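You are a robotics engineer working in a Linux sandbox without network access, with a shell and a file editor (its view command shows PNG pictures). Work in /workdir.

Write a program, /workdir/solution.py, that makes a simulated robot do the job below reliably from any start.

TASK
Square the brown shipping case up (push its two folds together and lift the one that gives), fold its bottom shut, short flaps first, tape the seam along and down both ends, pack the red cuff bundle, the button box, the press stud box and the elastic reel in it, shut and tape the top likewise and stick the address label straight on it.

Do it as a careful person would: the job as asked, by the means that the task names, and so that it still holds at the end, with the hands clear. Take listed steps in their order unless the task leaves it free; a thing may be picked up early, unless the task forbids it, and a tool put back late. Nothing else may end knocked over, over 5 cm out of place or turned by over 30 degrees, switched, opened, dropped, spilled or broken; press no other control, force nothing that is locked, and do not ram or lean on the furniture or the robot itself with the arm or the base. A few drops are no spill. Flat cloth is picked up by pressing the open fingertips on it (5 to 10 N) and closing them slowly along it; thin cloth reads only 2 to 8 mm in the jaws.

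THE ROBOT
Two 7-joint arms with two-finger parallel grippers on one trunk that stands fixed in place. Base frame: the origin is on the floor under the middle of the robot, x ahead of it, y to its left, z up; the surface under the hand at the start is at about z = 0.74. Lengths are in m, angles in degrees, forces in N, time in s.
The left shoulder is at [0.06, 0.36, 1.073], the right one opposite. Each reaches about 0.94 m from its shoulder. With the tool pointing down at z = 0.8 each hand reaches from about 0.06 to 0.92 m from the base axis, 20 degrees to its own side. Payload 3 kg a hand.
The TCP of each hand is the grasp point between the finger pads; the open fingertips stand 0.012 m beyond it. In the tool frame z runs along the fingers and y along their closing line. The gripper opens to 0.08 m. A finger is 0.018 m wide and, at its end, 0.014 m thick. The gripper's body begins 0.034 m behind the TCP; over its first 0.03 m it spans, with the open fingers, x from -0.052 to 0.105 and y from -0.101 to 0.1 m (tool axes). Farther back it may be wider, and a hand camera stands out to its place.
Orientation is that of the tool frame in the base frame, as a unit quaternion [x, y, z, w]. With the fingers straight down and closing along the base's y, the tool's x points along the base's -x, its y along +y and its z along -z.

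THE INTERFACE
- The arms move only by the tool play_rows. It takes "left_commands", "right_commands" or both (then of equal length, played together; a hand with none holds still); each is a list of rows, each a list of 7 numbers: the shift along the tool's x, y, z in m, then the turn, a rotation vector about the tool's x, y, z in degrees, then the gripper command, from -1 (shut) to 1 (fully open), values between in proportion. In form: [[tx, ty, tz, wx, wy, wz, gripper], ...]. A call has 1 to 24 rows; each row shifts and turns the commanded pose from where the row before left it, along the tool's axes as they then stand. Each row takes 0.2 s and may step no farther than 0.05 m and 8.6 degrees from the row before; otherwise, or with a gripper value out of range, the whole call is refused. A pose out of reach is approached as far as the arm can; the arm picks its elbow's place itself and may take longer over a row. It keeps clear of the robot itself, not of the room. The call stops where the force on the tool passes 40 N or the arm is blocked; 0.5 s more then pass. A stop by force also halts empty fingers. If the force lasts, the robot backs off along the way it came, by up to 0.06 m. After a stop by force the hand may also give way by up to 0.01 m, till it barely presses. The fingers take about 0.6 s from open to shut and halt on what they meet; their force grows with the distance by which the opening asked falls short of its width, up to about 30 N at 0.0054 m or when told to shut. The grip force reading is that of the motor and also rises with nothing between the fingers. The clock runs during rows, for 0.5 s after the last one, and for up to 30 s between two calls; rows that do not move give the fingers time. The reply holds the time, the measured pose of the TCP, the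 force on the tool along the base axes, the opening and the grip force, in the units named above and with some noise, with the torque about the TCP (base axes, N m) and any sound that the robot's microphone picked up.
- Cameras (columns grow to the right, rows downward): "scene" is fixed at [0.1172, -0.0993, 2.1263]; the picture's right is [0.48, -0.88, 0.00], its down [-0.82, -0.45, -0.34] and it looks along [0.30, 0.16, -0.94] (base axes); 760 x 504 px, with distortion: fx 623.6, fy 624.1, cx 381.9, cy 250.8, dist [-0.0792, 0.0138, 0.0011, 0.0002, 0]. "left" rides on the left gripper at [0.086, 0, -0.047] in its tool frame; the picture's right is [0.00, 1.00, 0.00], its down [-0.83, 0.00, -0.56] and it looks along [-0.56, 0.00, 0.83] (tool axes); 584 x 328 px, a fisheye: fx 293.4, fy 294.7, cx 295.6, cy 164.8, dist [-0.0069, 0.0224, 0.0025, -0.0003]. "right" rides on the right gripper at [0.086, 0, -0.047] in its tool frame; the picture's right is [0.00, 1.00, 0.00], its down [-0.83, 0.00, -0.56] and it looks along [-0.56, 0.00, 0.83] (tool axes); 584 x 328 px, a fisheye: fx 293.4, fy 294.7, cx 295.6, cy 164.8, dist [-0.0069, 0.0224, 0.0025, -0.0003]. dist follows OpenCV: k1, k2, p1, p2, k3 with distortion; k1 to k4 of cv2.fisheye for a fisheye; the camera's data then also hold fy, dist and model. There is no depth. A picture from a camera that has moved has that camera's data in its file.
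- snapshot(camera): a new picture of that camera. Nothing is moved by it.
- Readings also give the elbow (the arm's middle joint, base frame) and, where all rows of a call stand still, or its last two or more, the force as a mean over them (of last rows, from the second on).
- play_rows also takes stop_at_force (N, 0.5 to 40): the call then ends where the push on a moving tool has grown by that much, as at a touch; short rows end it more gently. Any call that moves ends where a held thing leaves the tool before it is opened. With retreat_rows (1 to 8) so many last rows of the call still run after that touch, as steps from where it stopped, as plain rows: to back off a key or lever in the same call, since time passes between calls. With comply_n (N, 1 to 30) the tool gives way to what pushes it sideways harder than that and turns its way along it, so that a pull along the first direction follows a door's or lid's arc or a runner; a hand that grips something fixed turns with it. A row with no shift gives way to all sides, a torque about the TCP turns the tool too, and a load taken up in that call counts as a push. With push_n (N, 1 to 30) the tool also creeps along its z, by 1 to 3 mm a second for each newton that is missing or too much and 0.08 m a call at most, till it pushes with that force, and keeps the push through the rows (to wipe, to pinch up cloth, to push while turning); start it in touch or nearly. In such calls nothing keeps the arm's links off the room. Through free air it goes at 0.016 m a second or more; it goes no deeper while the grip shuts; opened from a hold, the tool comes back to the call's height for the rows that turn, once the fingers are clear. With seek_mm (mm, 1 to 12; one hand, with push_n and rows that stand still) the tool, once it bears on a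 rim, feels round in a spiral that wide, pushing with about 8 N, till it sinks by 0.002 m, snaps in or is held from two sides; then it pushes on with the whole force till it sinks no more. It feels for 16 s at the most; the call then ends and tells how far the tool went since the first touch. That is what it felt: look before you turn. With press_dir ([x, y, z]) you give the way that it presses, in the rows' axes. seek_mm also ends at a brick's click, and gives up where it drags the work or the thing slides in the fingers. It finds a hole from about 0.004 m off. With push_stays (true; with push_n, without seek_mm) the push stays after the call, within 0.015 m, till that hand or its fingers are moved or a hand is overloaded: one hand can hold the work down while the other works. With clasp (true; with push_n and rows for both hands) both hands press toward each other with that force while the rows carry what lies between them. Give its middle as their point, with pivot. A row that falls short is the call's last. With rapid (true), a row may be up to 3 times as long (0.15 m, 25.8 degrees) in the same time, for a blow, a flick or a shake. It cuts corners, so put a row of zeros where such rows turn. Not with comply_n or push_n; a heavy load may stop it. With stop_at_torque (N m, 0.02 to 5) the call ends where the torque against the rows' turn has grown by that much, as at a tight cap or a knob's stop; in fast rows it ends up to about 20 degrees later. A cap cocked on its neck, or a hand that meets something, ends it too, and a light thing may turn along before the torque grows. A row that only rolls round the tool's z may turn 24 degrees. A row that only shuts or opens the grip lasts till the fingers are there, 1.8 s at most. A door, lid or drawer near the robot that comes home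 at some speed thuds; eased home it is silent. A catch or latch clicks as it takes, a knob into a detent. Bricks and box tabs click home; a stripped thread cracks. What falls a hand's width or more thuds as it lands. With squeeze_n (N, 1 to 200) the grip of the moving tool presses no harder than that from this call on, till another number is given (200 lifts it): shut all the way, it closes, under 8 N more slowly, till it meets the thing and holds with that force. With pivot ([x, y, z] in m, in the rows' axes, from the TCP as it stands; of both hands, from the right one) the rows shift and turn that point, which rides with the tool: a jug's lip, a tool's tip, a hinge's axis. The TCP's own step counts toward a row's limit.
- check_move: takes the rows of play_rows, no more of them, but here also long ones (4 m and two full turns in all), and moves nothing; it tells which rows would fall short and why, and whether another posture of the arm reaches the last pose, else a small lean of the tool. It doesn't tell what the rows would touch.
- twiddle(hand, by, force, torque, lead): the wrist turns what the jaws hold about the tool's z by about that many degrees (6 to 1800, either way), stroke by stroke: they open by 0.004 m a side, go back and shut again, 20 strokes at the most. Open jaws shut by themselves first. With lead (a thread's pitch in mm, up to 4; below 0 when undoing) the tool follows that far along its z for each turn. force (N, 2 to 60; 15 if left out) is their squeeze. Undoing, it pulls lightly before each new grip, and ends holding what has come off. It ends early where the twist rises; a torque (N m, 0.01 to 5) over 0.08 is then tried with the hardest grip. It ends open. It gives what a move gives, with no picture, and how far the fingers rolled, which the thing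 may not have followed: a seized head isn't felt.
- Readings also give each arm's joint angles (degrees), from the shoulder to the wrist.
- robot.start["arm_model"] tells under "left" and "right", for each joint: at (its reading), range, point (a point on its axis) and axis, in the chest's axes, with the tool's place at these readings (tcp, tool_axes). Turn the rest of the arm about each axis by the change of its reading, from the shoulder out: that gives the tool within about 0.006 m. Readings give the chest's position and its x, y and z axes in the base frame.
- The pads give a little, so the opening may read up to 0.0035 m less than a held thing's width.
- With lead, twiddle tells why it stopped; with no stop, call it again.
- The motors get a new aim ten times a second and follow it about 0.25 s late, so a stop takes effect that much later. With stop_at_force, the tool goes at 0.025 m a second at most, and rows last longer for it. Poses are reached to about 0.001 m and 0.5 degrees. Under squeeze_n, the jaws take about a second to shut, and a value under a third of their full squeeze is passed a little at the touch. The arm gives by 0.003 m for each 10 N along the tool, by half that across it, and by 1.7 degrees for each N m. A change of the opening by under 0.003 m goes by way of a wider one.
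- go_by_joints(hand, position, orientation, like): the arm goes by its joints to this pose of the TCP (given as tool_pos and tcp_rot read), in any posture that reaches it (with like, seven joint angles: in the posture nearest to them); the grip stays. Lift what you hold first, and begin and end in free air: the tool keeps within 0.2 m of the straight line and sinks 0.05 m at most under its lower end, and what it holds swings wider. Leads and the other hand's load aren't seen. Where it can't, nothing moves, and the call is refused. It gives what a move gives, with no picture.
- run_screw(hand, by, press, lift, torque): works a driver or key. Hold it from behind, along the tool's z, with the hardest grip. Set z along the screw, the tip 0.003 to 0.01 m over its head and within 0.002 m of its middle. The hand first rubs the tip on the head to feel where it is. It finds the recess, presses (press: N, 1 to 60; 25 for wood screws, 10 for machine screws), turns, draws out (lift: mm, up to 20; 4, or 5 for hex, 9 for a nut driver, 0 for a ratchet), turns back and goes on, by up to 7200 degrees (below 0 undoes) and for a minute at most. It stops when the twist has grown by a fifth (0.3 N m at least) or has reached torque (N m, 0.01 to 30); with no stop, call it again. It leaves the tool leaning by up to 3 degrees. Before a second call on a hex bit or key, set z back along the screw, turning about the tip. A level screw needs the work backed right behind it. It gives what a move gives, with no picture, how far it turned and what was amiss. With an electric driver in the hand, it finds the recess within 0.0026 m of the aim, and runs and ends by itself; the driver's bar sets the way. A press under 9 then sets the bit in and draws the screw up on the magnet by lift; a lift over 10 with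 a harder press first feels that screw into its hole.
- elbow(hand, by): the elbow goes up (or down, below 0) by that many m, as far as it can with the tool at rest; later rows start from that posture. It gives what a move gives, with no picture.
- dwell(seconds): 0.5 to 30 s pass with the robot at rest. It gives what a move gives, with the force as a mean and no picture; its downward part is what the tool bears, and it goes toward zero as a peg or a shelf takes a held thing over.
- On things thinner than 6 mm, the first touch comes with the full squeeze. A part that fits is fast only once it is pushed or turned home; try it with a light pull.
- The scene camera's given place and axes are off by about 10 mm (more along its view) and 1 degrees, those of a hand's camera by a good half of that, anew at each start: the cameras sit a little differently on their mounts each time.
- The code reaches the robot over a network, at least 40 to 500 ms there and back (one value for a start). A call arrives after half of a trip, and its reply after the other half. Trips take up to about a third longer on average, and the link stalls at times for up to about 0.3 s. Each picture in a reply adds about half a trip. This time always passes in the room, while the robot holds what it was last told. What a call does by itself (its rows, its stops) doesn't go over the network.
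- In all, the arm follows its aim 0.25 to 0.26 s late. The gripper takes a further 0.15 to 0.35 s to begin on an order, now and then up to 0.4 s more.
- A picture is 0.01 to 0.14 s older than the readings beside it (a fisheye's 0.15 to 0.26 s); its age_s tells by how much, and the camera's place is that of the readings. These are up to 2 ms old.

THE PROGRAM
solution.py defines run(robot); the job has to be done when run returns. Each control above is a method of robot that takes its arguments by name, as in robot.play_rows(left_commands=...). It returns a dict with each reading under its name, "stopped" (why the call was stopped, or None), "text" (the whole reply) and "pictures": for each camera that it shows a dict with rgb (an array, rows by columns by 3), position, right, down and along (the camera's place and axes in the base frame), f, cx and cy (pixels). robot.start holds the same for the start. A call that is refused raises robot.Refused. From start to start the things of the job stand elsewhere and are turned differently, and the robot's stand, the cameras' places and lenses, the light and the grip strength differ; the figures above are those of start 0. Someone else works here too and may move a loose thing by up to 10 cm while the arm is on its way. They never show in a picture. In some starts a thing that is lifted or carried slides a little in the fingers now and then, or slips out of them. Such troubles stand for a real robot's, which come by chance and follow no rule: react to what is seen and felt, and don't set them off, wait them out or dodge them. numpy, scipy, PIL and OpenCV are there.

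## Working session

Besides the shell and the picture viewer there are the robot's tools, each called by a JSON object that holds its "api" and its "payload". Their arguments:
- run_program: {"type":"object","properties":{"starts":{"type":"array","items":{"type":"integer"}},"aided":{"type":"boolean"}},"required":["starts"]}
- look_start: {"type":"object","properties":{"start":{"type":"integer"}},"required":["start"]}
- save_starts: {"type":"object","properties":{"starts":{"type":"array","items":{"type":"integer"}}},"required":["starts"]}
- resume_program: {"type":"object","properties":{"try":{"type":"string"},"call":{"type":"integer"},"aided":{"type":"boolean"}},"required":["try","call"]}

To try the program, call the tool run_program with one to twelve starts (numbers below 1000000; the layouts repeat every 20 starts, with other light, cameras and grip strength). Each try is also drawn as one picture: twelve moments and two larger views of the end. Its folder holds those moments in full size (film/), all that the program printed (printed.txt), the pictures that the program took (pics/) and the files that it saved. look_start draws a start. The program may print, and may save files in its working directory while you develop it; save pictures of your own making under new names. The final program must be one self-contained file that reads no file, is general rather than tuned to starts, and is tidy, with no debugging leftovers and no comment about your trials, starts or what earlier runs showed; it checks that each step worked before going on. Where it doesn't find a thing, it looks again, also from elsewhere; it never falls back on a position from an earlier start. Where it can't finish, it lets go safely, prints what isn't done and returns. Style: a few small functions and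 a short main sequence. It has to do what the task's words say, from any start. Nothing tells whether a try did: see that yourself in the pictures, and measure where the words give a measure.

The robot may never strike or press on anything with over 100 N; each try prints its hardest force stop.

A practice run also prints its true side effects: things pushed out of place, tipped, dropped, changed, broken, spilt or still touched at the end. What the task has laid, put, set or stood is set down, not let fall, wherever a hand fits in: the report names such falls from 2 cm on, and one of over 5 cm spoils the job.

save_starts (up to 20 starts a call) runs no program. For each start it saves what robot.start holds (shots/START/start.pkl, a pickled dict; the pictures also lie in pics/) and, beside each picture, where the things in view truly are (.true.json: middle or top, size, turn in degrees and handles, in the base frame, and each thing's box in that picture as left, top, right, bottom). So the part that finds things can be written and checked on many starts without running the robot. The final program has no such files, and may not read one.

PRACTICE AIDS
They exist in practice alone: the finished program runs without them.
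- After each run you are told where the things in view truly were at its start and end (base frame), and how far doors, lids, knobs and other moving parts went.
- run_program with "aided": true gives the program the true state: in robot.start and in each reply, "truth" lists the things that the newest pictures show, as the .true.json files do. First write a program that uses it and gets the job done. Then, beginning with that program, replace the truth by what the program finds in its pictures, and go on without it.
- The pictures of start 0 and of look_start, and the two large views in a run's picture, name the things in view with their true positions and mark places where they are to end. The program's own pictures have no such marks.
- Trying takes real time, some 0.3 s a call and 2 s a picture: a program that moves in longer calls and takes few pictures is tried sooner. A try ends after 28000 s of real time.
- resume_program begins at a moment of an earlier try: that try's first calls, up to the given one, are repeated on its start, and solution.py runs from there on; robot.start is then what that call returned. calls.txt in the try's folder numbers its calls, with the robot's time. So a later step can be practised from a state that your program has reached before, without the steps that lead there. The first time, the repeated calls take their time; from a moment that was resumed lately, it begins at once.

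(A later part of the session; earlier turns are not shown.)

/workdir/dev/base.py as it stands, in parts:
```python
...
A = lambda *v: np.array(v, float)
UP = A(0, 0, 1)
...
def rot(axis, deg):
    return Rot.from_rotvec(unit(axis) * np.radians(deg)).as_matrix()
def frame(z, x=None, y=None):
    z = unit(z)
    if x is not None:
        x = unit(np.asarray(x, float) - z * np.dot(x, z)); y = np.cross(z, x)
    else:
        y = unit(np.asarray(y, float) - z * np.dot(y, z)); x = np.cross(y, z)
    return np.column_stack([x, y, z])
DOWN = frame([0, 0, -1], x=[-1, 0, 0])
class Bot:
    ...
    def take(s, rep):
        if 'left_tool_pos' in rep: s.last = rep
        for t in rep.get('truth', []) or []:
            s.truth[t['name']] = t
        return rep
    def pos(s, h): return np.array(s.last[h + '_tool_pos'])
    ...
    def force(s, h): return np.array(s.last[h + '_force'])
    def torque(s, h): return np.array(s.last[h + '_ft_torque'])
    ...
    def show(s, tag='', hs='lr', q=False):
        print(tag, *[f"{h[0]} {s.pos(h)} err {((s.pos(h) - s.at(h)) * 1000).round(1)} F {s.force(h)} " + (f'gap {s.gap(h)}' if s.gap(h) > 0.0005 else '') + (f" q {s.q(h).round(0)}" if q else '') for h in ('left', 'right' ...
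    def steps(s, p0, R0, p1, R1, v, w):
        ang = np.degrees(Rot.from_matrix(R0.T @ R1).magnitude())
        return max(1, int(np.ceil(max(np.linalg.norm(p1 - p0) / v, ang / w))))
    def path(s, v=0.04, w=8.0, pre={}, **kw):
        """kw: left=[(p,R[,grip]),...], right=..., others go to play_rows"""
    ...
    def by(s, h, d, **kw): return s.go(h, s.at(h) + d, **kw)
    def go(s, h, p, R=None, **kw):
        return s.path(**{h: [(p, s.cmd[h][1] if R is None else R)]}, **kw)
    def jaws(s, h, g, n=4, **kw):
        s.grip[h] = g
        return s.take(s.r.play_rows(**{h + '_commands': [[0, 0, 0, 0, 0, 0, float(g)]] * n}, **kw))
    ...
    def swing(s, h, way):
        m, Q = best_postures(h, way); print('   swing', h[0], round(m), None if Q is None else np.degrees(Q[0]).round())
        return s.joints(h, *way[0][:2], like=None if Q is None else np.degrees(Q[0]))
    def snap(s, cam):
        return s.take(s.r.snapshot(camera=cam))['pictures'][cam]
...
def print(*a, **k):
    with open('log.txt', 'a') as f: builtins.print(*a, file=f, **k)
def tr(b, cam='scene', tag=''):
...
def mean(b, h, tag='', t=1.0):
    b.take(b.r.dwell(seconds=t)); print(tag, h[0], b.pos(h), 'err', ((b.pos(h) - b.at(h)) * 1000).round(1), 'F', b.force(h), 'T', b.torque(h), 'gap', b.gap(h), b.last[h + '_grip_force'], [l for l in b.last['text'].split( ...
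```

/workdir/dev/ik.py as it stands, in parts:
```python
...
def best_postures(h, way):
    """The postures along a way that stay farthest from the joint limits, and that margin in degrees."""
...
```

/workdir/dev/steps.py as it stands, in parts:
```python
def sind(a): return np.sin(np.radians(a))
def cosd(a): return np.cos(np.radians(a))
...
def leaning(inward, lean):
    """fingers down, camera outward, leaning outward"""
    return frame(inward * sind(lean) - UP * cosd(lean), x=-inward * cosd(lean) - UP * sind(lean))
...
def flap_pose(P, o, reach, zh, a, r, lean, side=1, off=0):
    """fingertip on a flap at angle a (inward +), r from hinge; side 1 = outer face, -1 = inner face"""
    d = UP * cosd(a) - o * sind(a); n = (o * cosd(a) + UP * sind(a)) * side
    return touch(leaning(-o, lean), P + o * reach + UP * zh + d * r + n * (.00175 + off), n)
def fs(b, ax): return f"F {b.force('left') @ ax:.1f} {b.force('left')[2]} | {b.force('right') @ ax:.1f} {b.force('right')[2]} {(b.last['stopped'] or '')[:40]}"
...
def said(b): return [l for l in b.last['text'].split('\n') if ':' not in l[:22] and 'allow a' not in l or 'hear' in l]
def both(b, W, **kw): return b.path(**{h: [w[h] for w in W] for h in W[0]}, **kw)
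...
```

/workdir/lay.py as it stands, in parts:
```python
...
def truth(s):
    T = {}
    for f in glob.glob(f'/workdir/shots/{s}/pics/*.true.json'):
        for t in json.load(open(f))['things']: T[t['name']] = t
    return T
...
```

{"api": "resume_program", "payload": {"try": "runs/030_start15", "call": 234, "aided": true}}

```text
start 15: the program ran to its end; ended at 529 s after 26 calls; force stops 0; side effects: none; picture: runs/032_start15/film.png
truly, at the start (base frame, m): brown shipping case middle [0.522, 0.045, 0.742], turned -101.0 degrees; red cuff bundle middle [0.52, 0.424, 0.762], turned 75.0 degrees; brown shipping case inside top [0.478, 0.053, 0.818], turned -101.0 degrees; button box middle [0.642, 0.388, 0.762], turned 159.0 degrees; press stud box middle [0.666, 0.469, 0.764], turned 167.0 degrees; elastic reel middle [0.537, 0.509, 0.766], turned 73.0 degrees; address label middle [0.853, -0.194, 0.815], turned -78.0 degrees; brown shipping case back bottom flap middle [0.407, -0.086, 0.751], turned to 0.0 degrees (shut 90.0, open 0.0); brown shipping case right bottom flap middle [0.404, -0.121, 0.744], turned to -0.0 degrees (shut 90.0, open 0.0); brown shipping case back wall middle [0.494, -0.102, 0.751], turned to 178.0 degrees (shut 90.0, open 0.0); brown shipping case right wall middle [0.487, -0.137, 0.744], turned to 2.0 degrees (shut 90.0, open 0.0); brown shipping case front bottom flap middle [0.435, 0.062, 0.742], turned to 0.0 degrees (shut 90.0, open 0.0); brown shipping case left bottom flap middle [0.445, 0.095, 0.748], turned to 0.0 degrees (shut 90.0, open 0.0); brown shipping case left wall middle [0.529, 0.08, 0.748], turned to 2.0 degrees (shut 90.0, open 0.0); brown shipping case back top flap middle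 [0.581, -0.119, 0.751], turned to 0.0 degrees (shut 90.0, open 0.0); grey trims tray middle [0.587, 0.448, 0.748], turned 73.0 degrees
truly, at the end (base frame, m): brown shipping case middle [0.576, -0.057, 0.792], turned -179.0 degrees; red cuff bundle middle [0.52, 0.424, 0.762], turned 75.0 degrees; button box middle [0.642, 0.388, 0.762], turned 159.0 degrees; press stud box middle [0.666, 0.469, 0.764], turned 167.0 degrees; elastic reel middle [0.537, 0.509, 0.766], turned 73.0 degrees; address label middle [0.853, -0.194, 0.815], turned -78.0 degrees; brown shipping case front top flap middle [0.576, -0.056, 0.881], turned to 0.6 degrees (shut 90.0, open 0.0); brown shipping case back top flap middle [0.571, 0.097, 0.881], turned to 0.2 degrees (shut 90.0, open 0.0); brown shipping case right top flap middle [0.462, 0.018, 0.877], turned to 0.6 degrees (shut 90.0, open 0.0); brown shipping case left top flap middle [0.686, 0.022, 0.877], turned to -1.0 degrees (shut 90.0, open 0.0); brown shipping case back wall middle [0.571, 0.097, 0.792], turned to 90.9 degrees (shut 90.0, open 0.0); brown shipping case right wall middle [0.462, 0.018, 0.792], turned to 89.1 degrees (shut 90.0, open 0.0); brown shipping case left wall middle [0.686, 0.022, 0.792], turned to 89.1 degrees (shut 90.0, open 0.0); brown shipping case front bottom flap middle [0.576, -0.018, 0.742], turned to 90.1 degrees (shut 90.0, open 0.0); brown shipping case back bottom flap middle [0.572, 0.059, 0.742], turned to 90.0 degrees (shut 90.0, open 0.0); red tape gun middle [0.607, -0.363, 0.769], turned 27.0 degrees
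truly, parts that move: brown shipping case back bottom flap turns from 90 (shut) to 0 (open) degrees: 0 at the start, 0 to 90.1 on the way, 90 at the end; brown shipping case right bottom flap turns from 90 (shut) to 0 (open) degrees: -0 at the start, -0 to 89.9 on the way, 89.8 at the end; brown shipping case back wall turns from 90 (shut) to 0 (open) degrees: 178 at the start, 90.9 to 178 on the way, 90.9 at the end; brown shipping case right wall turns from 90 (shut) to 0 (open) degrees: 2 at the start, 2 to 89.1 on the way, 89.1 at the end; brown shipping case front bottom flap turns from 90 (shut) to 0 (open) degrees: 0 at the start, 0 to 90.2 on the way, 90.1 at the end; brown shipping case left bottom flap turns from 90 (shut) to 0 (open) degrees: 0 at the start, 0 to 89.9 on the way, 89.8 at the end; brown shipping case left wall turns from 90 (shut) to 0 (open) degrees: 2 at the start, 2 to 89.1 on the way, 89.1 at the end; brown shipping case back top flap turns from 90 (shut) to 0 (open) degrees: 0 at the start, 0 to 0.2 on the way, 0.2 at the end
```

```bash
cd /workdir; ./lg; tail -1 runs/032*/calls.txt
```

```text
   swing l 42 [  71.    7.  -71.  129.   72.   74. -128.]
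   swing r 46 [ -28.    5.   36.  127.   67.   65. -124.]
pre l [0.5721 0.1333 0.8464] err [ 0.1 -0.1  0.4] F [ 0.3 -0.7  0.2] gap 0.0798 q [  55.   39.  -48.  125.  100.   81. -147.] r [ 0.5753 -0.0925  0.8475] err [-0.7  0.9  1.5] F [0.5 0.4 0.2] gap 0.0802 q [ -17.   34.   35.  123.   72.   42.
F 11.8 0.3 | -9.5 0.2 
  case [0.576, -0.056, 0.866] yaw 1.0 tilt 90; baw=91 fbof=90.2 babof=90.1 lbof=89.9 rbof=89.9
F 11.5 -0.9 | -9.6 0.0 
  case [0.576, -0.057, 0.945] yaw 1.0 tilt 90; baw=90.9 fbof=90.2 babof=90.1 lbof=89.9 rbof=89.9
F 9.5 -0.3 | -8.9 0.2  [ 0.0462 -0.0506  0.0266] [-0.1277  0.0028 -0.0171]
  case [0.589, -0.057, 0.942] yaw 1.0 tilt 89; baw=90.9 fbof=90.2 babof=90.1 lbof=89.9 rbof=89.9
F 9.3 -0.2 | -10.2 -0.7  [ 0.1383 -0.0797  0.0146] [-0.0437 -0.0386 -0.0201]
  case [0.6, -0.057, 0.933] yaw 1.0 tilt 90; baw=90.9 fbof=90.2 babof=90 lbof=89.9 rbof=89.9
F 9.5 -2.0 | -9.5 0.0  [-0.0704 -0.0902  0.0388] [-0.0245 -0.1001  0.0786]
  case [0.604, -0.057, 0.918] yaw 106.0 tilt 90; baw=90.9 fbof=90.2 babof=90 lbof=89.9 rbof=89.9
F 9.6 0.0 | -10.4 -0.7  [-0.0779  0.0535 -0.0804] [ 0.104   0.0596 -0.1124]
  case [0.6, -0.056, 0.905] yaw -179.0 tilt 90; baw=90.9 fbof=90.2 babof=90 lbof=89.9 rbof=89.9
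F 11.2 0.2 | -10.3 -0.8  [-0.1907 -0.0042  0.0985] [0.1543 0.0719 0.0183]
  case [0.59, -0.057, 0.895] yaw -179.0 tilt 90; baw=90.9 fbof=90.2 babof=90 lbof=89.9 rbof=89.9
F 10.6 -0.2 | -10.2 -0.8  [-0.19   -0.0096  0.1128] [ 0.1984  0.0203 -0.0716]
  case [0.576, -0.057, 0.891] yaw -179.0 tilt 91; baw=90.9 fbof=90.2 babof=90 lbof=89.9 rbof=89.9
F 10.3 -0.6 | -10.5 -0.5 
F 11.0 7.3 | -11.2 8.6 
  case [0.577, -0.057, 0.792] yaw -179.0 tilt 90; baw=90.9 babof=89.9 fbof=90.1 lbof=89.8 rbof=89.8
  case [0.576, -0.057, 0.792] yaw -179.0 tilt 90; baw=90.9 fbof=90.1 babof=90
260 528.5 s snapshot
```

```bash
cd /workdir
cat > dev/e15.py <<'EOF'
def run(robot):
    b = Bot(robot); b.grip = dict(right=1, left=1)
    P = A(.574, .02, .74); v = rot(UP, 1) @ A(0, 1, 0); u = np.cross(v, UP)
    b.swing('left', [(A(.5, .42, 1.12), DOWN)])
    def pinch(P, yaw, z):
        u = rot(UP, yaw) @ A(1, 0, 0); return P - np.cross(UP, u) * .07675 + UP * z, frame(-UP, x=-u)
    P1 = A(.55, 0, .74); b.grip['right'] = .2
    b.swing('right', [pinch(P, 1, .3), pinch(P, 1, .155), pinch(P1, -45, .16)])
    b.go('right', *pinch(P, 1, .155), v=.02); b.jaws('right', -1, 6); b.show('pinched', 'r')
    b.path(right=[pinch(P, 1, .163), pinch(P1, -45, .163), pinch(P1, -45, .155)], v=.01, w=4); b.jaws('right', -.3); b.by('right', UP * .1); tr(b)
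    P = P1; u = rot(UP, -45) @ A(1, 0, 0); v = np.cross(UP, u)
    b.grip = dict(left=-1, right=-1)
    for side, reach, zh, ax in ((dict(right=-v, left=v), .07675, .1028, v), (dict(right=u, left=-u), .11175, .0993, u)):
        sp = lambda a, r=.058, off=0: {h: flap_pose(P, o, reach, zh, a, r, np.interp(a, [-140, -90], [25, 12]), -1, off) for h, o in side.items()}
        for h, o in side.items(): b.swing(h, [(sp(0, .18)[h][0] + o * .06, sp(0)[h][1]), sp(0)[h], sp(-135)[h]])
        both(b, [sp(0, .11, .008), sp(0, .058, .008)], v=.02); b.show('in')
        both(b, [sp(a) for a in range(0, -106, -15)], v=.008); tr(b, tag=fs(b, ax))
        for a in (-112, -118, -124, -130, -136):
            both(b, [sp(a)], v=.004); print(a, fs(b, ax))
            if b.force('left')[2] > 12: break
        tr(b)
        for k in range(2 if reach > .1 else 1): b.take(b.r.dwell(seconds=30)); print(fs(b, ax))
        both(b, [sp(a) for a in (-110, -90, -70, -50)] + [{h: (sp(-50)[h][0] + UP * .12 + o * .1, sp(0)[h][1]) for h, o in side.items()}], v=.012); tr(b)
EOF
cat dev/base.py dev/ik.py dev/steps.py dev/e15.py > solution.py
```

```text
(no output)
```

{"api": "resume_program", "payload": {"try": "runs/032_start15", "call": 260, "aided": true}}

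```text
start 15: the program ran to its end; ended at 689 s after 37 calls; force stops 0; side effects: none; picture: runs/033_start15/film.png
truly, at the start (base frame, m): brown shipping case middle [0.522, 0.045, 0.742], turned -101.0 degrees; red cuff bundle middle [0.52, 0.424, 0.762], turned 75.0 degrees; brown shipping case inside top [0.478, 0.053, 0.818], turned -101.0 degrees; button box middle [0.642, 0.388, 0.762], turned 159.0 degrees; press stud box middle [0.666, 0.469, 0.764], turned 167.0 degrees; elastic reel middle [0.537, 0.509, 0.766], turned 73.0 degrees; address label middle [0.853, -0.194, 0.815], turned -78.0 degrees; brown shipping case back bottom flap middle [0.407, -0.086, 0.751], turned to 0.0 degrees (shut 90.0, open 0.0); brown shipping case right bottom flap middle [0.404, -0.121, 0.744], turned to -0.0 degrees (shut 90.0, open 0.0); brown shipping case back wall middle [0.494, -0.102, 0.751], turned to 178.0 degrees (shut 90.0, open 0.0); brown shipping case right wall middle [0.487, -0.137, 0.744], turned to 2.0 degrees (shut 90.0, open 0.0); brown shipping case front bottom flap middle [0.435, 0.062, 0.742], turned to 0.0 degrees (shut 90.0, open 0.0); brown shipping case left bottom flap middle [0.445, 0.095, 0.748], turned to 0.0 degrees (shut 90.0, open 0.0); brown shipping case left wall middle [0.529, 0.08, 0.748], turned to 2.0 degrees (shut 90.0, open 0.0); brown shipping case back top flap middle [0.581, -0.119, 0.751], turned to 0.0 degrees (shut 90.0, open 0.0); grey trims tray middle [0.587, 0.448, 0.748], turned 73.0 degrees
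truly, at the end (base frame, m): brown shipping case middle [0.491, -0.058, 0.792], turned 134.0 degrees; red cuff bundle middle [0.52, 0.424, 0.762], turned 75.0 degrees; brown shipping case inside top [0.547, -0.004, 0.748], turned 134.0 degrees; button box middle [0.642, 0.388, 0.762], turned 159.0 degrees; press stud box middle [0.666, 0.469, 0.764], turned 167.0 degrees; elastic reel middle [0.537, 0.509, 0.766], turned 73.0 degrees; address label middle [0.853, -0.194, 0.815], turned -78.0 degrees; brown shipping case right top flap middle [0.442, 0.104, 0.845], turned to -81.8 degrees (shut 90.0, open 0.0); brown shipping case left top flap middle [0.65, -0.111, 0.845], turned to -81.3 degrees (shut 90.0, open 0.0); brown shipping case right wall middle [0.469, 0.077, 0.792], turned to 89.0 degrees (shut 90.0, open 0.0); brown shipping case left wall middle [0.624, -0.084, 0.792], turned to 89.0 degrees (shut 90.0, open 0.0); label feeder middle [0.878, -0.189, 0.777], turned -78.0 degrees; red tape gun middle [0.607, -0.363, 0.769], turned 27.0 degrees; brown shipping case back top flap middle [0.627, 0.076, 0.851], turned to -77.5 degrees (shut 90.0, open 0.0); brown shipping case right bottom flap middle [0.495, 0.05, 0.745], turned to 89.7 degrees (shut 90.0, open 0.0); brown shipping case left bottom flap middle [0.597, -0.057, 0.745], turned to 89.7 degrees (shut 90.0, open 0.0)
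truly, parts that move: brown shipping case back bottom flap turns from 90 (shut) to 0 (open) degrees: 0 at the start, 0 to 90.1 on the way, 90 at the end; brown shipping case right bottom flap turns from 90 (shut) to 0 (open) degrees: -0 at the start, -0 to 89.9 on the way, 89.7 at the end; brown shipping case back wall turns from 90 (shut) to 0 (open) degrees: 178 at the start, 90.9 to 178 on the way, 91 at the end; brown shipping case right wall turns from 90 (shut) to 0 (open) degrees: 2 at the start, 2 to 89.1 on the way, 89 at the end; brown shipping case front bottom flap turns from 90 (shut) to 0 (open) degrees: 0 at the start, 0 to 90.2 on the way, 90 at the end; brown shipping case left bottom flap turns from 90 (shut) to 0 (open) degrees: 0 at the start, 0 to 89.9 on the way, 89.7 at the end; brown shipping case left wall turns from 90 (shut) to 0 (open) degrees: 2 at the start, 2 to 89.1 on the way, 89 at the end; brown shipping case back top flap turns from 90 (shut) to 0 (open) degrees: 0 at the start, -128.9 to 0.2 on the way, -77.5 at the end
```

```bash
cd /workdir; ./lg; tail -1 runs/033*/calls.txt
```

```text
   swing l 42 [ -3. -20.  -5. 132.  -2.  67.  -6.]
   swing r 41 [ 23.  10.   8. 110.  -2.  60.  31.]
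pinched r [ 0.5752 -0.057   0.8965] err [-0.1 -0.3  1.5] F [-0.2  0.6 -0.5] gap 0.0032 
  case [0.495, -0.056, 0.792] yaw 135.0 tilt 90; rw=89.1 fbof=90.1 rbof=89.8 lbof=89.8
   swing r 31 [ 35. -14.  -2. 143.   3.  39. -14.]
   swing l 58 [  18.   20.    4.   96.   10.   69. -117.]
in l [0.5929 0.044  0.9128] err [-0.   1.1  0.3] F [-0.4  0.   0.6]  r [ 0.506  -0.0419  0.9133] err [-1.1  1.   0.8] F [-1.   0.3  0.2]  
F -1.7 3.6 | 1.9 5.4   case [0.492, -0.06, 0.792] yaw 135.0 tilt 90; ftf=-104.4 batf=-101.8 baw=90.9 fbof=90.1 babof=90 lbof=89.8
-112 F 0.4 2.9 | -0.1 6.4 
-118 F 0.5 5.1 | -0.4 5.6 
-124 F 1.7 4.0 | -1.2 7.3 
-130 F 2.5 3.1 | 0.1 5.3 
-136 F 3.2 3.5 | -1.3 6.0 
  case [0.492, -0.06, 0.792] yaw 135.0 tilt 90; ftf=-140.9 batf=-128.1 baw=91 fbof=90.1 babof=90 lbof=89.8 rbof=89.8
F 1.6 3.6 | -1.2 5.4 
  case [0.492, -0.059, 0.792] yaw 135.0 tilt 90; ftf=-85.4 batf=-77.8 baw=91 fbof=90 babof=90
   swing r 55 [  20.   23.   -1.   92.   12.   71. -121.]
   swing l 25 [ 54. -21. -22. 149.  -8.  39.  -6.]
in l [0.4825 0.0672 0.9098] err [ 0.2 -0.5  0.8] F [0.2 0.1 0.1]  r [ 0.6177 -0.0679  0.909 ] err [ 0.  -0.2 -0. ] F [-0.1  0.2  0. ]  
F -0.2 2.4 | -0.4 1.8   case [0.491, -0.059, 0.792] yaw 134.0 tilt 90; rtf=-104.5 ltf=-103.7 rw=89 rbof=89.7 lbof=89.7 babof=90 fbof=90 batf=-77.6
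-112 F -1.3 3.4 | 0.4 3.6 
-118 F -1.4 3.0 | 1.0 2.2 
-124 F -1.1 1.9 | 2.8 2.0 
-130 F -1.1 2.9 | 1.6 3.6 
-136 F -1.1 2.8 | 1.4 3.5 
  case [0.491, -0.058, 0.792] yaw 134.0 tilt 90; rtf=-134.9 ltf=-133.7 rw=89 rbof=89.7 lbof=89.7 babof=90 fbof=90 batf=-77.6
F -0.9 3.0 | 1.9 2.3 
F -1.6 3.2 | 1.8 2.8 
  case [0.491, -0.058, 0.792] yaw 134.0 tilt 90; rtf=-81.8 ltf=-81.3 rw=89 batf=-77.5 rbof=89.7 lbof=89.7 ftf=-85.1
297 688.5 s snapshot
```

```bash
cd /workdir
cat > dev/e16.py <<'EOF'
def run(robot):
    b = Bot(robot); b.grip = dict(right=1, left=1)
    P = A(.547, -.004, .74); u = rot(UP, -45.5) @ A(1, 0, 0); v = np.cross(UP, u)
    b.swing('right', [(A(.5, -.42, 1.12), DOWN)])
    h = 'left'
    for name, c, yaw, width, top, su, sv, roll in (('red cuff bundle', (.52, .424), 165, .05, .036, .062, .013, 25), ('button box', (.642, .388), 159, .048, .036, -.062, .018, 25),
                                                 ('press stud box', (.666, .469), 167, .044, .04, 0, .036, 0), ('elastic reel', (.537, .509), 165, .053, .044, 0, -.036, 0)):
        k = np.sign(sv) * v; Rp = leaning(-k, -25)
        if roll: Rp = rot(np.cross(np.sign(su) * u, UP), roll) @ Rp
        pp = P + u * su + v * sv + UP * (.0073 + (top - .003) * cosd(roll) + width / 2 * sind(roll))
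        g = A(*c, .744 + top - .003); opts = []
        for a in (yaw, yaw + 180):
            R = leaning(-(rot(UP, a) @ A(1, 0, 0)), -25)
            W = [(g + UP * .2, R), (g, R), (g + UP * .2, R), (pp + UP * .17, Rp), (pp, Rp)]
            opts.append((best_postures(h, W)[0], a, W))
        print(name, [(round(o[0]), o[1]) for o in opts]); W = max(opts, key=lambda o: o[0])[2]
        b.grip[h] = (width + .016) / .04 - 1
        b.swing(h, W); b.snap(h); b.go(h, g + UP * .03); b.go(h, g, v=.005, stop_at_force=4); b.show('at', 'l')
        b.jaws(h, -1, 6); mean(b, h, 'gripped')
        b.path(left=[W[2]], v=.02); mean(b, h, 'lifted'); b.path(left=[W[3], (pp + UP * .05, Rp)], w=6); b.show('over', 'l', q=True)
        b.go(h, pp - UP * .004, v=.004, stop_at_force=3); print('   down', ((b.pos(h) - pp) * 1000).round(1), b.force(h), b.R(h).T @ b.torque(h), b.last['stopped']); b.truth = {}; b.snap(h); print(b.truth.get(name))
        b.jaws(h, (width + .007) / .04 - 1, 5); print(said(b)); b.by(h, UP * .17, v=.02); b.truth = {}; b.snap(h)
        if name in b.truth: t = b.truth[name]; print('   rests', (np.array(t['centre']) - P) @ np.c_[u, v, UP], t['yaw'], t['tilt'])
    tr(b)
EOF
cat dev/base.py dev/ik.py dev/steps.py dev/e16.py > solution.py
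```

```text
(no output)
```

{"api": "resume_program", "payload": {"try": "runs/033_start15", "call": 297, "aided": true}}

```text
start 15: the program ran to its end; ended at 810 s after 58 calls; force stops 0; side effects: none; picture: runs/034_start15/film.png
truly, at the start (base frame, m): brown shipping case middle [0.522, 0.045, 0.742], turned -101.0 degrees; red cuff bundle middle [0.52, 0.424, 0.762], turned 75.0 degrees; brown shipping case inside top [0.478, 0.053, 0.818], turned -101.0 degrees; button box middle [0.642, 0.388, 0.762], turned 159.0 degrees; press stud box middle [0.666, 0.469, 0.764], turned 167.0 degrees; elastic reel middle [0.537, 0.509, 0.766], turned 73.0 degrees; address label middle [0.853, -0.194, 0.815], turned -78.0 degrees; brown shipping case back bottom flap middle [0.407, -0.086, 0.751], turned to 0.0 degrees (shut 90.0, open 0.0); brown shipping case right bottom flap middle [0.404, -0.121, 0.744], turned to -0.0 degrees (shut 90.0, open 0.0); brown shipping case back wall middle [0.494, -0.102, 0.751], turned to 178.0 degrees (shut 90.0, open 0.0); brown shipping case right wall middle [0.487, -0.137, 0.744], turned to 2.0 degrees (shut 90.0, open 0.0); brown shipping case front bottom flap middle [0.435, 0.062, 0.742], turned to 0.0 degrees (shut 90.0, open 0.0); brown shipping case left bottom flap middle [0.445, 0.095, 0.748], turned to 0.0 degrees (shut 90.0, open 0.0); brown shipping case left wall middle [0.529, 0.08, 0.748], turned to 2.0 degrees (shut 90.0, open 0.0); brown shipping case back top flap middle [0.581, -0.119, 0.751], turned to 0.0 degrees (shut 90.0, open 0.0); grey trims tray middle [0.587, 0.448, 0.748], turned 73.0 degrees
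truly, at the end (base frame, m): brown shipping case middle [0.492, -0.058, 0.792], turned 134.0 degrees; red cuff bundle middle [0.609, -0.049, 0.765], turned -47.0 degrees; brown shipping case inside top [0.547, -0.005, 0.748], turned 134.0 degrees; button box middle [0.507, 0.063, 0.765], turned 45.0 degrees; press stud box middle [0.574, 0.022, 0.763], turned 45.0 degrees; elastic reel middle [0.521, -0.03, 0.766], turned 133.0 degrees; address label middle [0.853, -0.194, 0.815], turned -78.0 degrees; brown shipping case front top flap middle [0.464, -0.085, 0.846], turned to -85.1 degrees (shut 90.0, open 0.0); brown shipping case back top flap middle [0.628, 0.076, 0.851], turned to -77.5 degrees (shut 90.0, open 0.0); brown shipping case left top flap middle [0.651, -0.112, 0.845], turned to -81.2 degrees (shut 90.0, open 0.0); brown shipping case right top flap middle [0.442, 0.103, 0.845], turned to -81.7 degrees (shut 90.0, open 0.0); brown shipping case back wall middle [0.601, 0.05, 0.792], turned to 91.0 degrees (shut 90.0, open 0.0); brown shipping case left wall middle [0.624, -0.085, 0.792], turned to 89.0 degrees (shut 90.0, open 0.0); brown shipping case right wall middle [0.469, 0.077, 0.792], turned to 89.0 degrees (shut 90.0, open 0.0); brown shipping case front bottom flap middle [0.519, -0.032, 0.742], turned to 90.0 degrees (shut 90.0, open 0.0); brown shipping case left bottom flap middle [0.597, -0.058, 0.745], turned to 89.7 degrees (shut 90.0, open 0.0)
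truly, parts that move: brown shipping case back bottom flap turns from 90 (shut) to 0 (open) degrees: 0 at the start, 0 to 90 on the way, 90 at the end; brown shipping case right bottom flap turns from 90 (shut) to 0 (open) degrees: -0 at the start, -0 to 89.8 on the way, 89.7 at the end; brown shipping case back wall turns from 90 (shut) to 0 (open) degrees: 178 at the start, 90.9 to 178 on the way, 91 at the end; brown shipping case right wall turns from 90 (shut) to 0 (open) degrees: 2 at the start, 2 to 89.1 on the way, 89 at the end; brown shipping case front bottom flap turns from 90 (shut) to 0 (open) degrees: 0 at the start, 0 to 90.1 on the way, 90 at the end; brown shipping case left bottom flap turns from 90 (shut) to 0 (open) degrees: 0 at the start, 0 to 89.8 on the way, 89.7 at the end; brown shipping case left wall turns from 90 (shut) to 0 (open) degrees: 2 at the start, 2 to 89.1 on the way, 89 at the end; brown shipping case back top flap turns from 90 (shut) to 0 (open) degrees: 0 at the start, -128.9 to 0.2 on the way, -77.5 at the end
```

```bash
cd /workdir; ./lg; tail -1 runs/034*/calls.txt
```

```text
   swing r 42 [ -3. -20.  -5. 132.  -2.  67.  -6.]
red cuff bundle [(46, 165), (23, 345)]
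   swing l 46 [ 14.   6. -20. 123.  -7.  75. -17.]
at l [0.5196 0.4248 0.7767] err [-0.4  0.8 -0.3] F [-0.2  0.3  0.2] gap 0.0659 
gripped l [0.5196 0.4247 0.7766] err [-0.4  0.7 -0.4] F [0.4 0.5 0.2] T [ 0.04  0.   -0.02] gap 0.0497 22.9 []
lifted l [0.5203 0.4237 0.9783] err [ 0.3 -0.3  1.3] F [-0.2  0.5 -1. ] T [ 0.    0.01 -0.05] gap 0.0497 22.6 []
over l [ 0.6005 -0.0381  0.8378] err [0.8 1.  0. ] F [ 0.3 -0.1 -1.1] gap 0.0497 q [ 41.  35.  -5. 110. -69.  20. -29.] 
   down [1.4 0.3 2. ] [0.1 1.1 0.2] [-0.0362 -0.0445 -0.0401] stopped in row 14 (left hand): the force on the tool changed by as much as was asked; the commanded pose now lies on the row's line, as far along as the tool got
{'name': 'red cuff bundle', 'centre': [0.605, -0.044, 0.777], 'size': [0.05, 0.112, 0.036], 'yaw': -45.0, 'tilt': 25, 'foot_top_z': [0.75, 0.804]}
[]
   rests [0.0756 0.0127 0.025 ] -47.0 0
button box [(56, 159), (28, 339)]
   swing l 56 [ -2.  25.   2.  95. -10.  83. -17.]
at l [0.6423 0.3876 0.7771] err [ 0.3 -0.4  0.1] F [ 0.  -0.3  0.4] gap 0.0637 
gripped l [0.6423 0.3876 0.7772] err [ 0.3 -0.4  0.2] F [-0.2  1.1  0.3] T [-0.02 -0.02  0.02] gap 0.0481 23.2 []
lifted l [0.6424 0.3874 0.977 ] err [ 0.4 -0.6 -0. ] F [ 0.1 -0.2 -0.9] T [0.01 0.03 0.03] gap 0.0481 23.0 []
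over l [0.5159 0.0531 0.8383] err [-0.5  0.3  0.9] F [ 0.5 -0.7 -1.4] gap 0.0481 q [ 21.  35.  23. 108. -41.  71. -73.] 
   down [ 0.  -0.   2.1] [ 0.1 -0.4 -0.8] [-0.0217  0.0083  0.0465] stopped in row 14 (left hand): the force on the tool changed by as much as was asked; the commanded pose now lies on the row's line, as far along as the tool got
{'name': 'button box', 'centre': [0.512, 0.058, 0.776], 'size': [0.075, 0.048, 0.036], 'yaw': 45.0, 'tilt': 25, 'foot_top_z': [0.749, 0.802]}
[]
   rests [-0.0758  0.0184  0.025 ] 45.0 0
press stud box [(51, 167), (29, 347)]
   swing l 51 [-10.  32.   3.  85. -10.  88. -17.]
at l [0.6669 0.4684 0.7807] err [ 0.9 -0.6 -0.3] F [ 0.2 -1.4  0.5] gap 0.0601 
gripped l [0.6669 0.4685 0.7809] err [ 0.9 -0.5 -0.1] F [-0.1 -0.5 -0.7] T [-0.03  0.02  0.02] gap 0.0439 23.0 []
lifted l [0.6658 0.4675 0.9813] err [-0.2 -1.5  0.3] F [-0.4  0.  -1.3] T [-0.01  0.02 -0.03] gap 0.0439 22.9 []
over l [0.5749 0.02   0.8353] err [ 2.2 -1.2  1. ] F [ 0.8  0.4 -1.2] gap 0.0439 q [ 17.  34.  22. 111. -55.  47. -58.] 
   down [ 0.6  0.8 -3.5] [ 0.2  0.  -1.4] [0.0088 0.0282 0.0151] None
{'name': 'press stud box', 'centre': [0.574, 0.022, 0.764], 'size': [0.066, 0.044, 0.04], 'yaw': 45.0, 'tilt': 0, 'foot_top_z': [0.744, 0.784]}
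[]
   rests [0.0004 0.0375 0.023 ] 45.0 0
elastic reel [(54, 165), (15, 345)]
   swing l 54 [-27.  11.  15. 116. -14.  77. -21.]
at l [0.537  0.5086 0.7848] err [ 0.  -0.4 -0.2] F [0.1 0.2 0.3] gap 0.0687 
gripped l [0.5371 0.5087 0.7849] err [ 0.1 -0.3 -0.1] F [ 0.2 -0.3  0. ] T [ 0.01  0.01 -0.01] gap 0.0524 23.1 []
lifted l [0.5367 0.5076 0.985 ] err [-0.3 -1.4 -0. ] F [ 0.1  0.9 -0.9] T [0.04 0.   0.01] gap 0.0524 22.9 []
over l [ 0.5202 -0.0315  0.8395] err [-1.1 -2.3  1.2] F [-0.3  0.5 -0.8] gap 0.0524 q [ 10.  35.  27. 112.  14.  43.  67.] 
   down [-0.7 -0.7 -3.7] [ 0.8  0.9 -0.2] [ 0.0318 -0.0216  0.0148] stopped in row 14 (left hand): the force on the tool changed by as much as was asked; the commanded pose now lies on the row's line, as far along as the tool got
{'name': 'elastic reel', 'centre': [0.521, -0.03, 0.766], 'size': [0.053, 0.053, 0.044], 'yaw': 133.0, 'tilt': 0, 'foot_top_z': [0.744, 0.788]}
[]
   rests [ 0.0003 -0.0368  0.026 ] 133.0 0
  case [0.492, -0.058, 0.792] yaw 134.0 tilt 90; ftf=-85.1 batf=-77.5 ltf=-81.2 rtf=-81.7 baw=91 fbof=90 lbof=89.7
355 809.5 s snapshot
```

```bash
cd /workdir
cat >> dev/steps.py <<'EOF'
def fold2(P, o, reach, zh, a, last, r_last, lean_last):
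    if a > 0:
        return flap_pose(P, o, reach, zh, a, np.interp(a, [0, last], [.0595, r_last]), np.interp(a, [0, 60], [0, lean_last]))
    R = leaning(-o, np.interp(a, [-80, -35], [22, 0])); depth = np.interp(a, [-80, 0], [.012, .016])
    edge = P + o * (reach - .0755 * sind(a) + .00175 * cosd(a)) + UP * (zh + .0755 * cosd(a))
    return edge + R @ A(.009, 0, depth - .012), R
EOF
cat > dev/e17.py <<'EOF'
def run(robot):
    b = Bot(robot); b.grip = dict(right=-1, left=-1)
    P = A(.547, -.004, .74); u = rot(UP, -45.5) @ A(1, 0, 0); v = np.cross(UP, u)
    b.go('left', A(.5, .3, 1.1))
    for side, ax, args, WW, g in ((dict(right=u, left=-u), u, lambda a: (.11175, .0993, a, 140, .032, 25), ([-88, -80, -70], [-60], [-50, -40], [-20, -10, 0], [10, 20, 30, 45, 60], [75, 90, 105, 120], [130], [137], [143]), -1),
                               (dict(right=-v, left=v), v, lambda a: (.07675, .1028, a, 90, .043, 33), ([-88, -80, -70], [-60], [-50, -40], [-20, -10, 0], [10], [20], [30], [45], [60, 75], [85], [92]), 1)):
        fp = lambda a, up=0, out=0: {h: (lambda p, R: (p + UP * up + o * out, R))(*fold2(P, o, *args(a))) for h, o in side.items()}
        b.grip = dict(left=g, right=g)
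        for h in side: b.swing(h, [fp(-88, .15, .02)[h], fp(-88)[h], fp(0)[h], fp(60)[h], fp(WW[-1][-1])[h]])
        both(b, [fp(-88, 0, .02)], v=.02); b.show('in')
        for W in WW:
            both(b, [fp(a) for a in W], v=.005, **({'stop_at_force': 22} if g > 0 else {}))
            st = b.last['stopped']; tr(b, tag=f'{W[-1]} ' + fs(b, ax))
            if st: return
        b.take(b.r.dwell(seconds=30)); print(fs(b, ax))
        both(b, [fp(a) for a in np.linspace(WW[-1][-1], WW[-1][-1] - 65, 6)], v=.008); tr(b, tag=fs(b, ax))
        both(b, [fp(30, .12, .08)]); tr(b)
EOF
cat dev/base.py dev/ik.py dev/steps.py dev/e17.py > solution.py
```

```text
(no output)
```

{"api": "resume_program", "payload": {"try": "runs/034_start15", "call": 355, "aided": true}}

```text
start 15: the program ran to its end; ended at 946 s after 57 calls; force stops 0; side effects: none; picture: runs/035_start15/film.png
truly, at the start (base frame, m): brown shipping case middle [0.522, 0.045, 0.742], turned -101.0 degrees; red cuff bundle middle [0.52, 0.424, 0.762], turned 75.0 degrees; brown shipping case inside top [0.478, 0.053, 0.818], turned -101.0 degrees; button box middle [0.642, 0.388, 0.762], turned 159.0 degrees; press stud box middle [0.666, 0.469, 0.764], turned 167.0 degrees; elastic reel middle [0.537, 0.509, 0.766], turned 73.0 degrees; address label middle [0.853, -0.194, 0.815], turned -78.0 degrees; brown shipping case back bottom flap middle [0.407, -0.086, 0.751], turned to 0.0 degrees (shut 90.0, open 0.0); brown shipping case right bottom flap middle [0.404, -0.121, 0.744], turned to -0.0 degrees (shut 90.0, open 0.0); brown shipping case back wall middle [0.494, -0.102, 0.751], turned to 178.0 degrees (shut 90.0, open 0.0); brown shipping case right wall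 middle [0.487, -0.137, 0.744], turned to 2.0 degrees (shut 90.0, open 0.0); brown shipping case front bottom flap middle [0.435, 0.062, 0.742], turned to 0.0 degrees (shut 90.0, open 0.0); brown shipping case left bottom flap middle [0.445, 0.095, 0.748], turned to 0.0 degrees (shut 90.0, open 0.0); brown shipping case left wall middle [0.529, 0.08, 0.748], turned to 2.0 degrees (shut 90.0, open 0.0); brown shipping case back top flap middle [0.581, -0.119, 0.751], turned to 0.0 degrees (shut 90.0, open 0.0); grey trims tray middle [0.587, 0.448, 0.748], turned 73.0 degrees
truly, at the end (base frame, m): brown shipping case middle [0.494, -0.059, 0.792], turned 135.0 degrees; red cuff bundle middle [0.613, -0.049, 0.765], turned -47.0 degrees; brown shipping case inside top [0.549, -0.005, 0.748], turned 135.0 degrees; button box middle [0.508, 0.061, 0.765], turned 45.0 degrees; press stud box middle [0.577, 0.021, 0.763], turned 45.0 degrees; elastic reel middle [0.523, -0.03, 0.765], turned 134.0 degrees; address label middle [0.853, -0.194, 0.815], turned -78.0 degrees; brown shipping case front top flap middle [0.509, -0.045, 0.875], turned to 32.4 degrees (shut 90.0, open 0.0); brown shipping case back top flap middle [0.587, 0.032, 0.873], turned to 38.1 degrees (shut 90.0, open 0.0); brown shipping case right top flap middle [0.497, 0.047, 0.842], turned to 85.8 degrees (shut 90.0, open 0.0); brown shipping case left top flap middle [0.601, -0.058, 0.842], turned to 85.6 degrees (shut 90.0, open 0.0); brown shipping case back wall middle [0.604, 0.049, 0.792], turned to 90.1 degrees (shut 90.0, open 0.0); brown shipping case right wall middle [0.471, 0.075, 0.792], turned to 89.9 degrees (shut 90.0, open 0.0); brown shipping case left wall middle [0.627, -0.085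, 0.792], turned to 89.9 degrees (shut 90.0, open 0.0); brown shipping case front bottom flap middle [0.521, -0.032, 0.742], turned to 90.0 degrees (shut 90.0, open 0.0); brown shipping case back bottom flap middle [0.576, 0.022, 0.742], turned to 90.0 degrees (shut 90.0, open 0.0)
truly, parts that move: brown shipping case back bottom flap turns from 90 (shut) to 0 (open) degrees: 0 at the start, 0 to 90 on the way, 90 at the end; brown shipping case right bottom flap turns from 90 (shut) to 0 (open) degrees: -0 at the start, -0 to 89.7 on the way, 89.7 at the end; brown shipping case back wall turns from 90 (shut) to 0 (open) degrees: 178 at the start, 90.1 to 178 on the way, 90.1 at the end; brown shipping case right wall turns from 90 (shut) to 0 (open) degrees: 2 at the start, 2 to 89.9 on the way, 89.9 at the end; brown shipping case front bottom flap turns from 90 (shut) to 0 (open) degrees: 0 at the start, 0 to 90 on the way, 90 at the end; brown shipping case left bottom flap turns from 90 (shut) to 0 (open) degrees: 0 at the start, 0 to 89.7 on the way, 89.7 at the end; brown shipping case left wall turns from 90 (shut) to 0 (open) degrees: 2 at the start, 2 to 89.9 on the way, 89.9 at the end; brown shipping case back top flap turns from 90 (shut) to 0 (open) degrees: 0 at the start, -77.5 to 90 on the way, 38.1 at the end
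```

```bash
cd /workdir; ./lg 1 170; tail -1 runs/035*/calls.txt
```

```text
   swing r 57 [  11.   33.    2.   83.   18.   77. -128.]
   swing l 7 [ 30. -27.   3. 167.  18.  19. -28.]
in l [0.3947 0.1502 0.8398] err [-1.2  0.4  1.2] F [-0.7  0.1 -0.4]  r [ 0.6978 -0.1588  0.838 ] err [-0.3 -1.  -0.6] F [ 0.4  0.1 -0.4]  
-70 F -1.5 1.2 | 1.7 -0.3   case [0.493, -0.058, 0.792] yaw 134.0 tilt 90; ltf=-68.6 rtf=-69.5 rw=89 rbof=89.7 lbof=89.7 batf=-77.5
-60 F -0.0 0.0 | 2.3 0.8   case [0.493, -0.059, 0.792] yaw 134.0 tilt 90; ltf=-58.7 rtf=-61.2 lw=89 lbof=89.7 rbof=89.7 batf=-77.5 ftf=-85.1
-40 F -1.8 0.1 | 0.8 -1.3   case [0.493, -0.059, 0.792] yaw 134.0 tilt 90; ltf=-38.7 rtf=-42.1 lw=89 lbof=89.7 rbof=89.7 batf=-77.5 ftf=-85.1
0 F -0.9 0.0 | 0.3 -0.4   case [0.493, -0.06, 0.792] yaw 134.0 tilt 90; ltf=1.6 rtf=-1.6 lw=89 lbof=89.7 rbof=89.7 batf=-77.4 ftf=-85.1
60 F 0.0 3.0 | 1.3 0.9   case [0.493, -0.06, 0.792] yaw 134.0 tilt 90; rtf=58 ltf=60.2 rw=89 lbof=89.7 rbof=89.7 batf=-77.4 ftf=-85.1
120 F 2.6 4.1 | -2.2 3.6   case [0.493, -0.06, 0.792] yaw 134.0 tilt 90; ltf=115.8 rtf=117.6 rw=89 lbof=89.7 rbof=89.7 fbof=90 babof=90
130 F 4.5 4.6 | -3.1 4.3   case [0.493, -0.06, 0.792] yaw 134.0 tilt 90; ltf=123.9 rtf=127.1 rw=89 lbof=89.7 rbof=89.7 fbof=90 babof=90
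137 F 4.7 3.6 | -4.6 2.3   case [0.493, -0.06, 0.792] yaw 134.0 tilt 90; ltf=131.3 rtf=132.7 rw=89 lbof=89.7 rbof=89.7 fbof=90 babof=90
143 F 6.1 6.3 | -3.4 4.1   case [0.493, -0.06, 0.792] yaw 134.0 tilt 90; ltf=136.3 rtf=136.4 lw=89 lbof=89.7 rbof=89.7 fbof=90 babof=90
F 5.1 6.5 | -3.7 4.2 
F -0.3 -0.3 | 0.3 0.0   case [0.493, -0.059, 0.792] yaw 134.0 tilt 90; rtf=82.5 ltf=82.5 rw=89 rbof=89.7 lbof=89.7 batf=-77.4 ftf=-85.1
  case [0.493, -0.059, 0.792] yaw 134.0 tilt 90; ltf=82.5 rtf=82.5 lw=89 batf=-77.4 ftf=-85.1 lbof=89.7 rbof=89.7
   swing r 12 [ 31. -22.   2. 162.  16.  19. -25.]
   swing l 59 [  19.   30.   -4.   87.   22.   76. -128.]
in l [0.6762 0.1226 0.8426] err [0.4 0.  0.5] F [ 0.7  0.5 -0.4] gap 0.08 r [ 0.4182 -0.1287  0.8427] err [0.  1.9 0.6] F [ 0.7 -0.7 -0.1] gap 0.0801 
-70 F 1.2 0.2 | 0.4 -0.7   case [0.494, -0.06, 0.792] yaw 134.0 tilt 90; ftf=-68.9 batf=-69.7 baw=91 babof=90 fbof=90 rtf=82.5 ltf=82.5
-60 F 1.3 -1.2 | -1.0 -0.2   case [0.495, -0.06, 0.792] yaw 134.0 tilt 90; batf=-59.5 ftf=-60.3 baw=91 rtf=82.5 ltf=82.5 babof=90 fbof=90
-40 F 3.4 1.7 | -1.7 0.0   case [0.495, -0.06, 0.792] yaw 134.0 tilt 90; batf=-40 ftf=-40.5 baw=91 rtf=82.5 ltf=82.5 babof=90 fbof=90
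0 F 0.7 0.3 | -1.1 -0.1   case [0.495, -0.06, 0.792] yaw 134.0 tilt 90; baw=91 rtf=82.5 ltf=82.5 babof=90 fbof=90
10 F 1.4 0.3 | -0.8 -0.1   case [0.495, -0.06, 0.792] yaw 134.0 tilt 90; ftf=9.3 batf=10.4 baw=91 rtf=82.5 ltf=82.5 babof=90 fbof=90
20 F 3.8 1.2 | -2.4 0.6   case [0.495, -0.059, 0.792] yaw 134.0 tilt 90; ftf=19.4 batf=19.5 baw=90.6 rtf=82.9 ltf=82.8 fbof=90 babof=90
30 F 7.1 3.5 | -8.1 4.8   case [0.494, -0.059, 0.792] yaw 134.0 tilt 90; ftf=28 batf=27.6 rtf=83.8 baw=90.1 ltf=83.8 fbof=90 babof=90
45 F 1.1 1.4 | -0.3 3.2   case [0.494, -0.059, 0.792] yaw 134.0 tilt 90; ftf=44.1 batf=44.4 rtf=86.4 ltf=86.4 baw=90.1 fbof=90 babof=90
75 F -2.1 6.5 | 1.9 6.4   case [0.494, -0.059, 0.792] yaw 134.0 tilt 90; ftf=71.3 batf=72.7 baw=90.1 rtf=88.6 ltf=88.6 babof=90 fbof=90
85 F -3.1 7.9 | 3.4 6.6   case [0.494, -0.059, 0.792] yaw 134.0 tilt 90; ftf=80.1 batf=82 baw=90.1 rtf=89.2 ltf=89.2 babof=90 fbof=90
92 F -3.5 6.9 | 1.8 7.1   case [0.494, -0.059, 0.792] yaw 134.0 tilt 90; batf=89.4 ftf=88.4 baw=90.1 rtf=89.7 ltf=89.7 babof=90 fbof=90
F -3.9 5.5 | 2.4 6.1 
F -1.9 -0.3 | 0.4 -0.4   case [0.494, -0.059, 0.792] yaw 135.0 tilt 90; ftf=32.4 batf=38.1 rtf=85.8 baw=90.1 ltf=85.6 fbof=90 babof=90
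  case [0.494, -0.059, 0.792] yaw 135.0 tilt 90; ftf=32.4 batf=38.1 rtf=85.8 ltf=85.6 baw=90.1 fbof=90 babof=90
412 945.7 s snapshot
```

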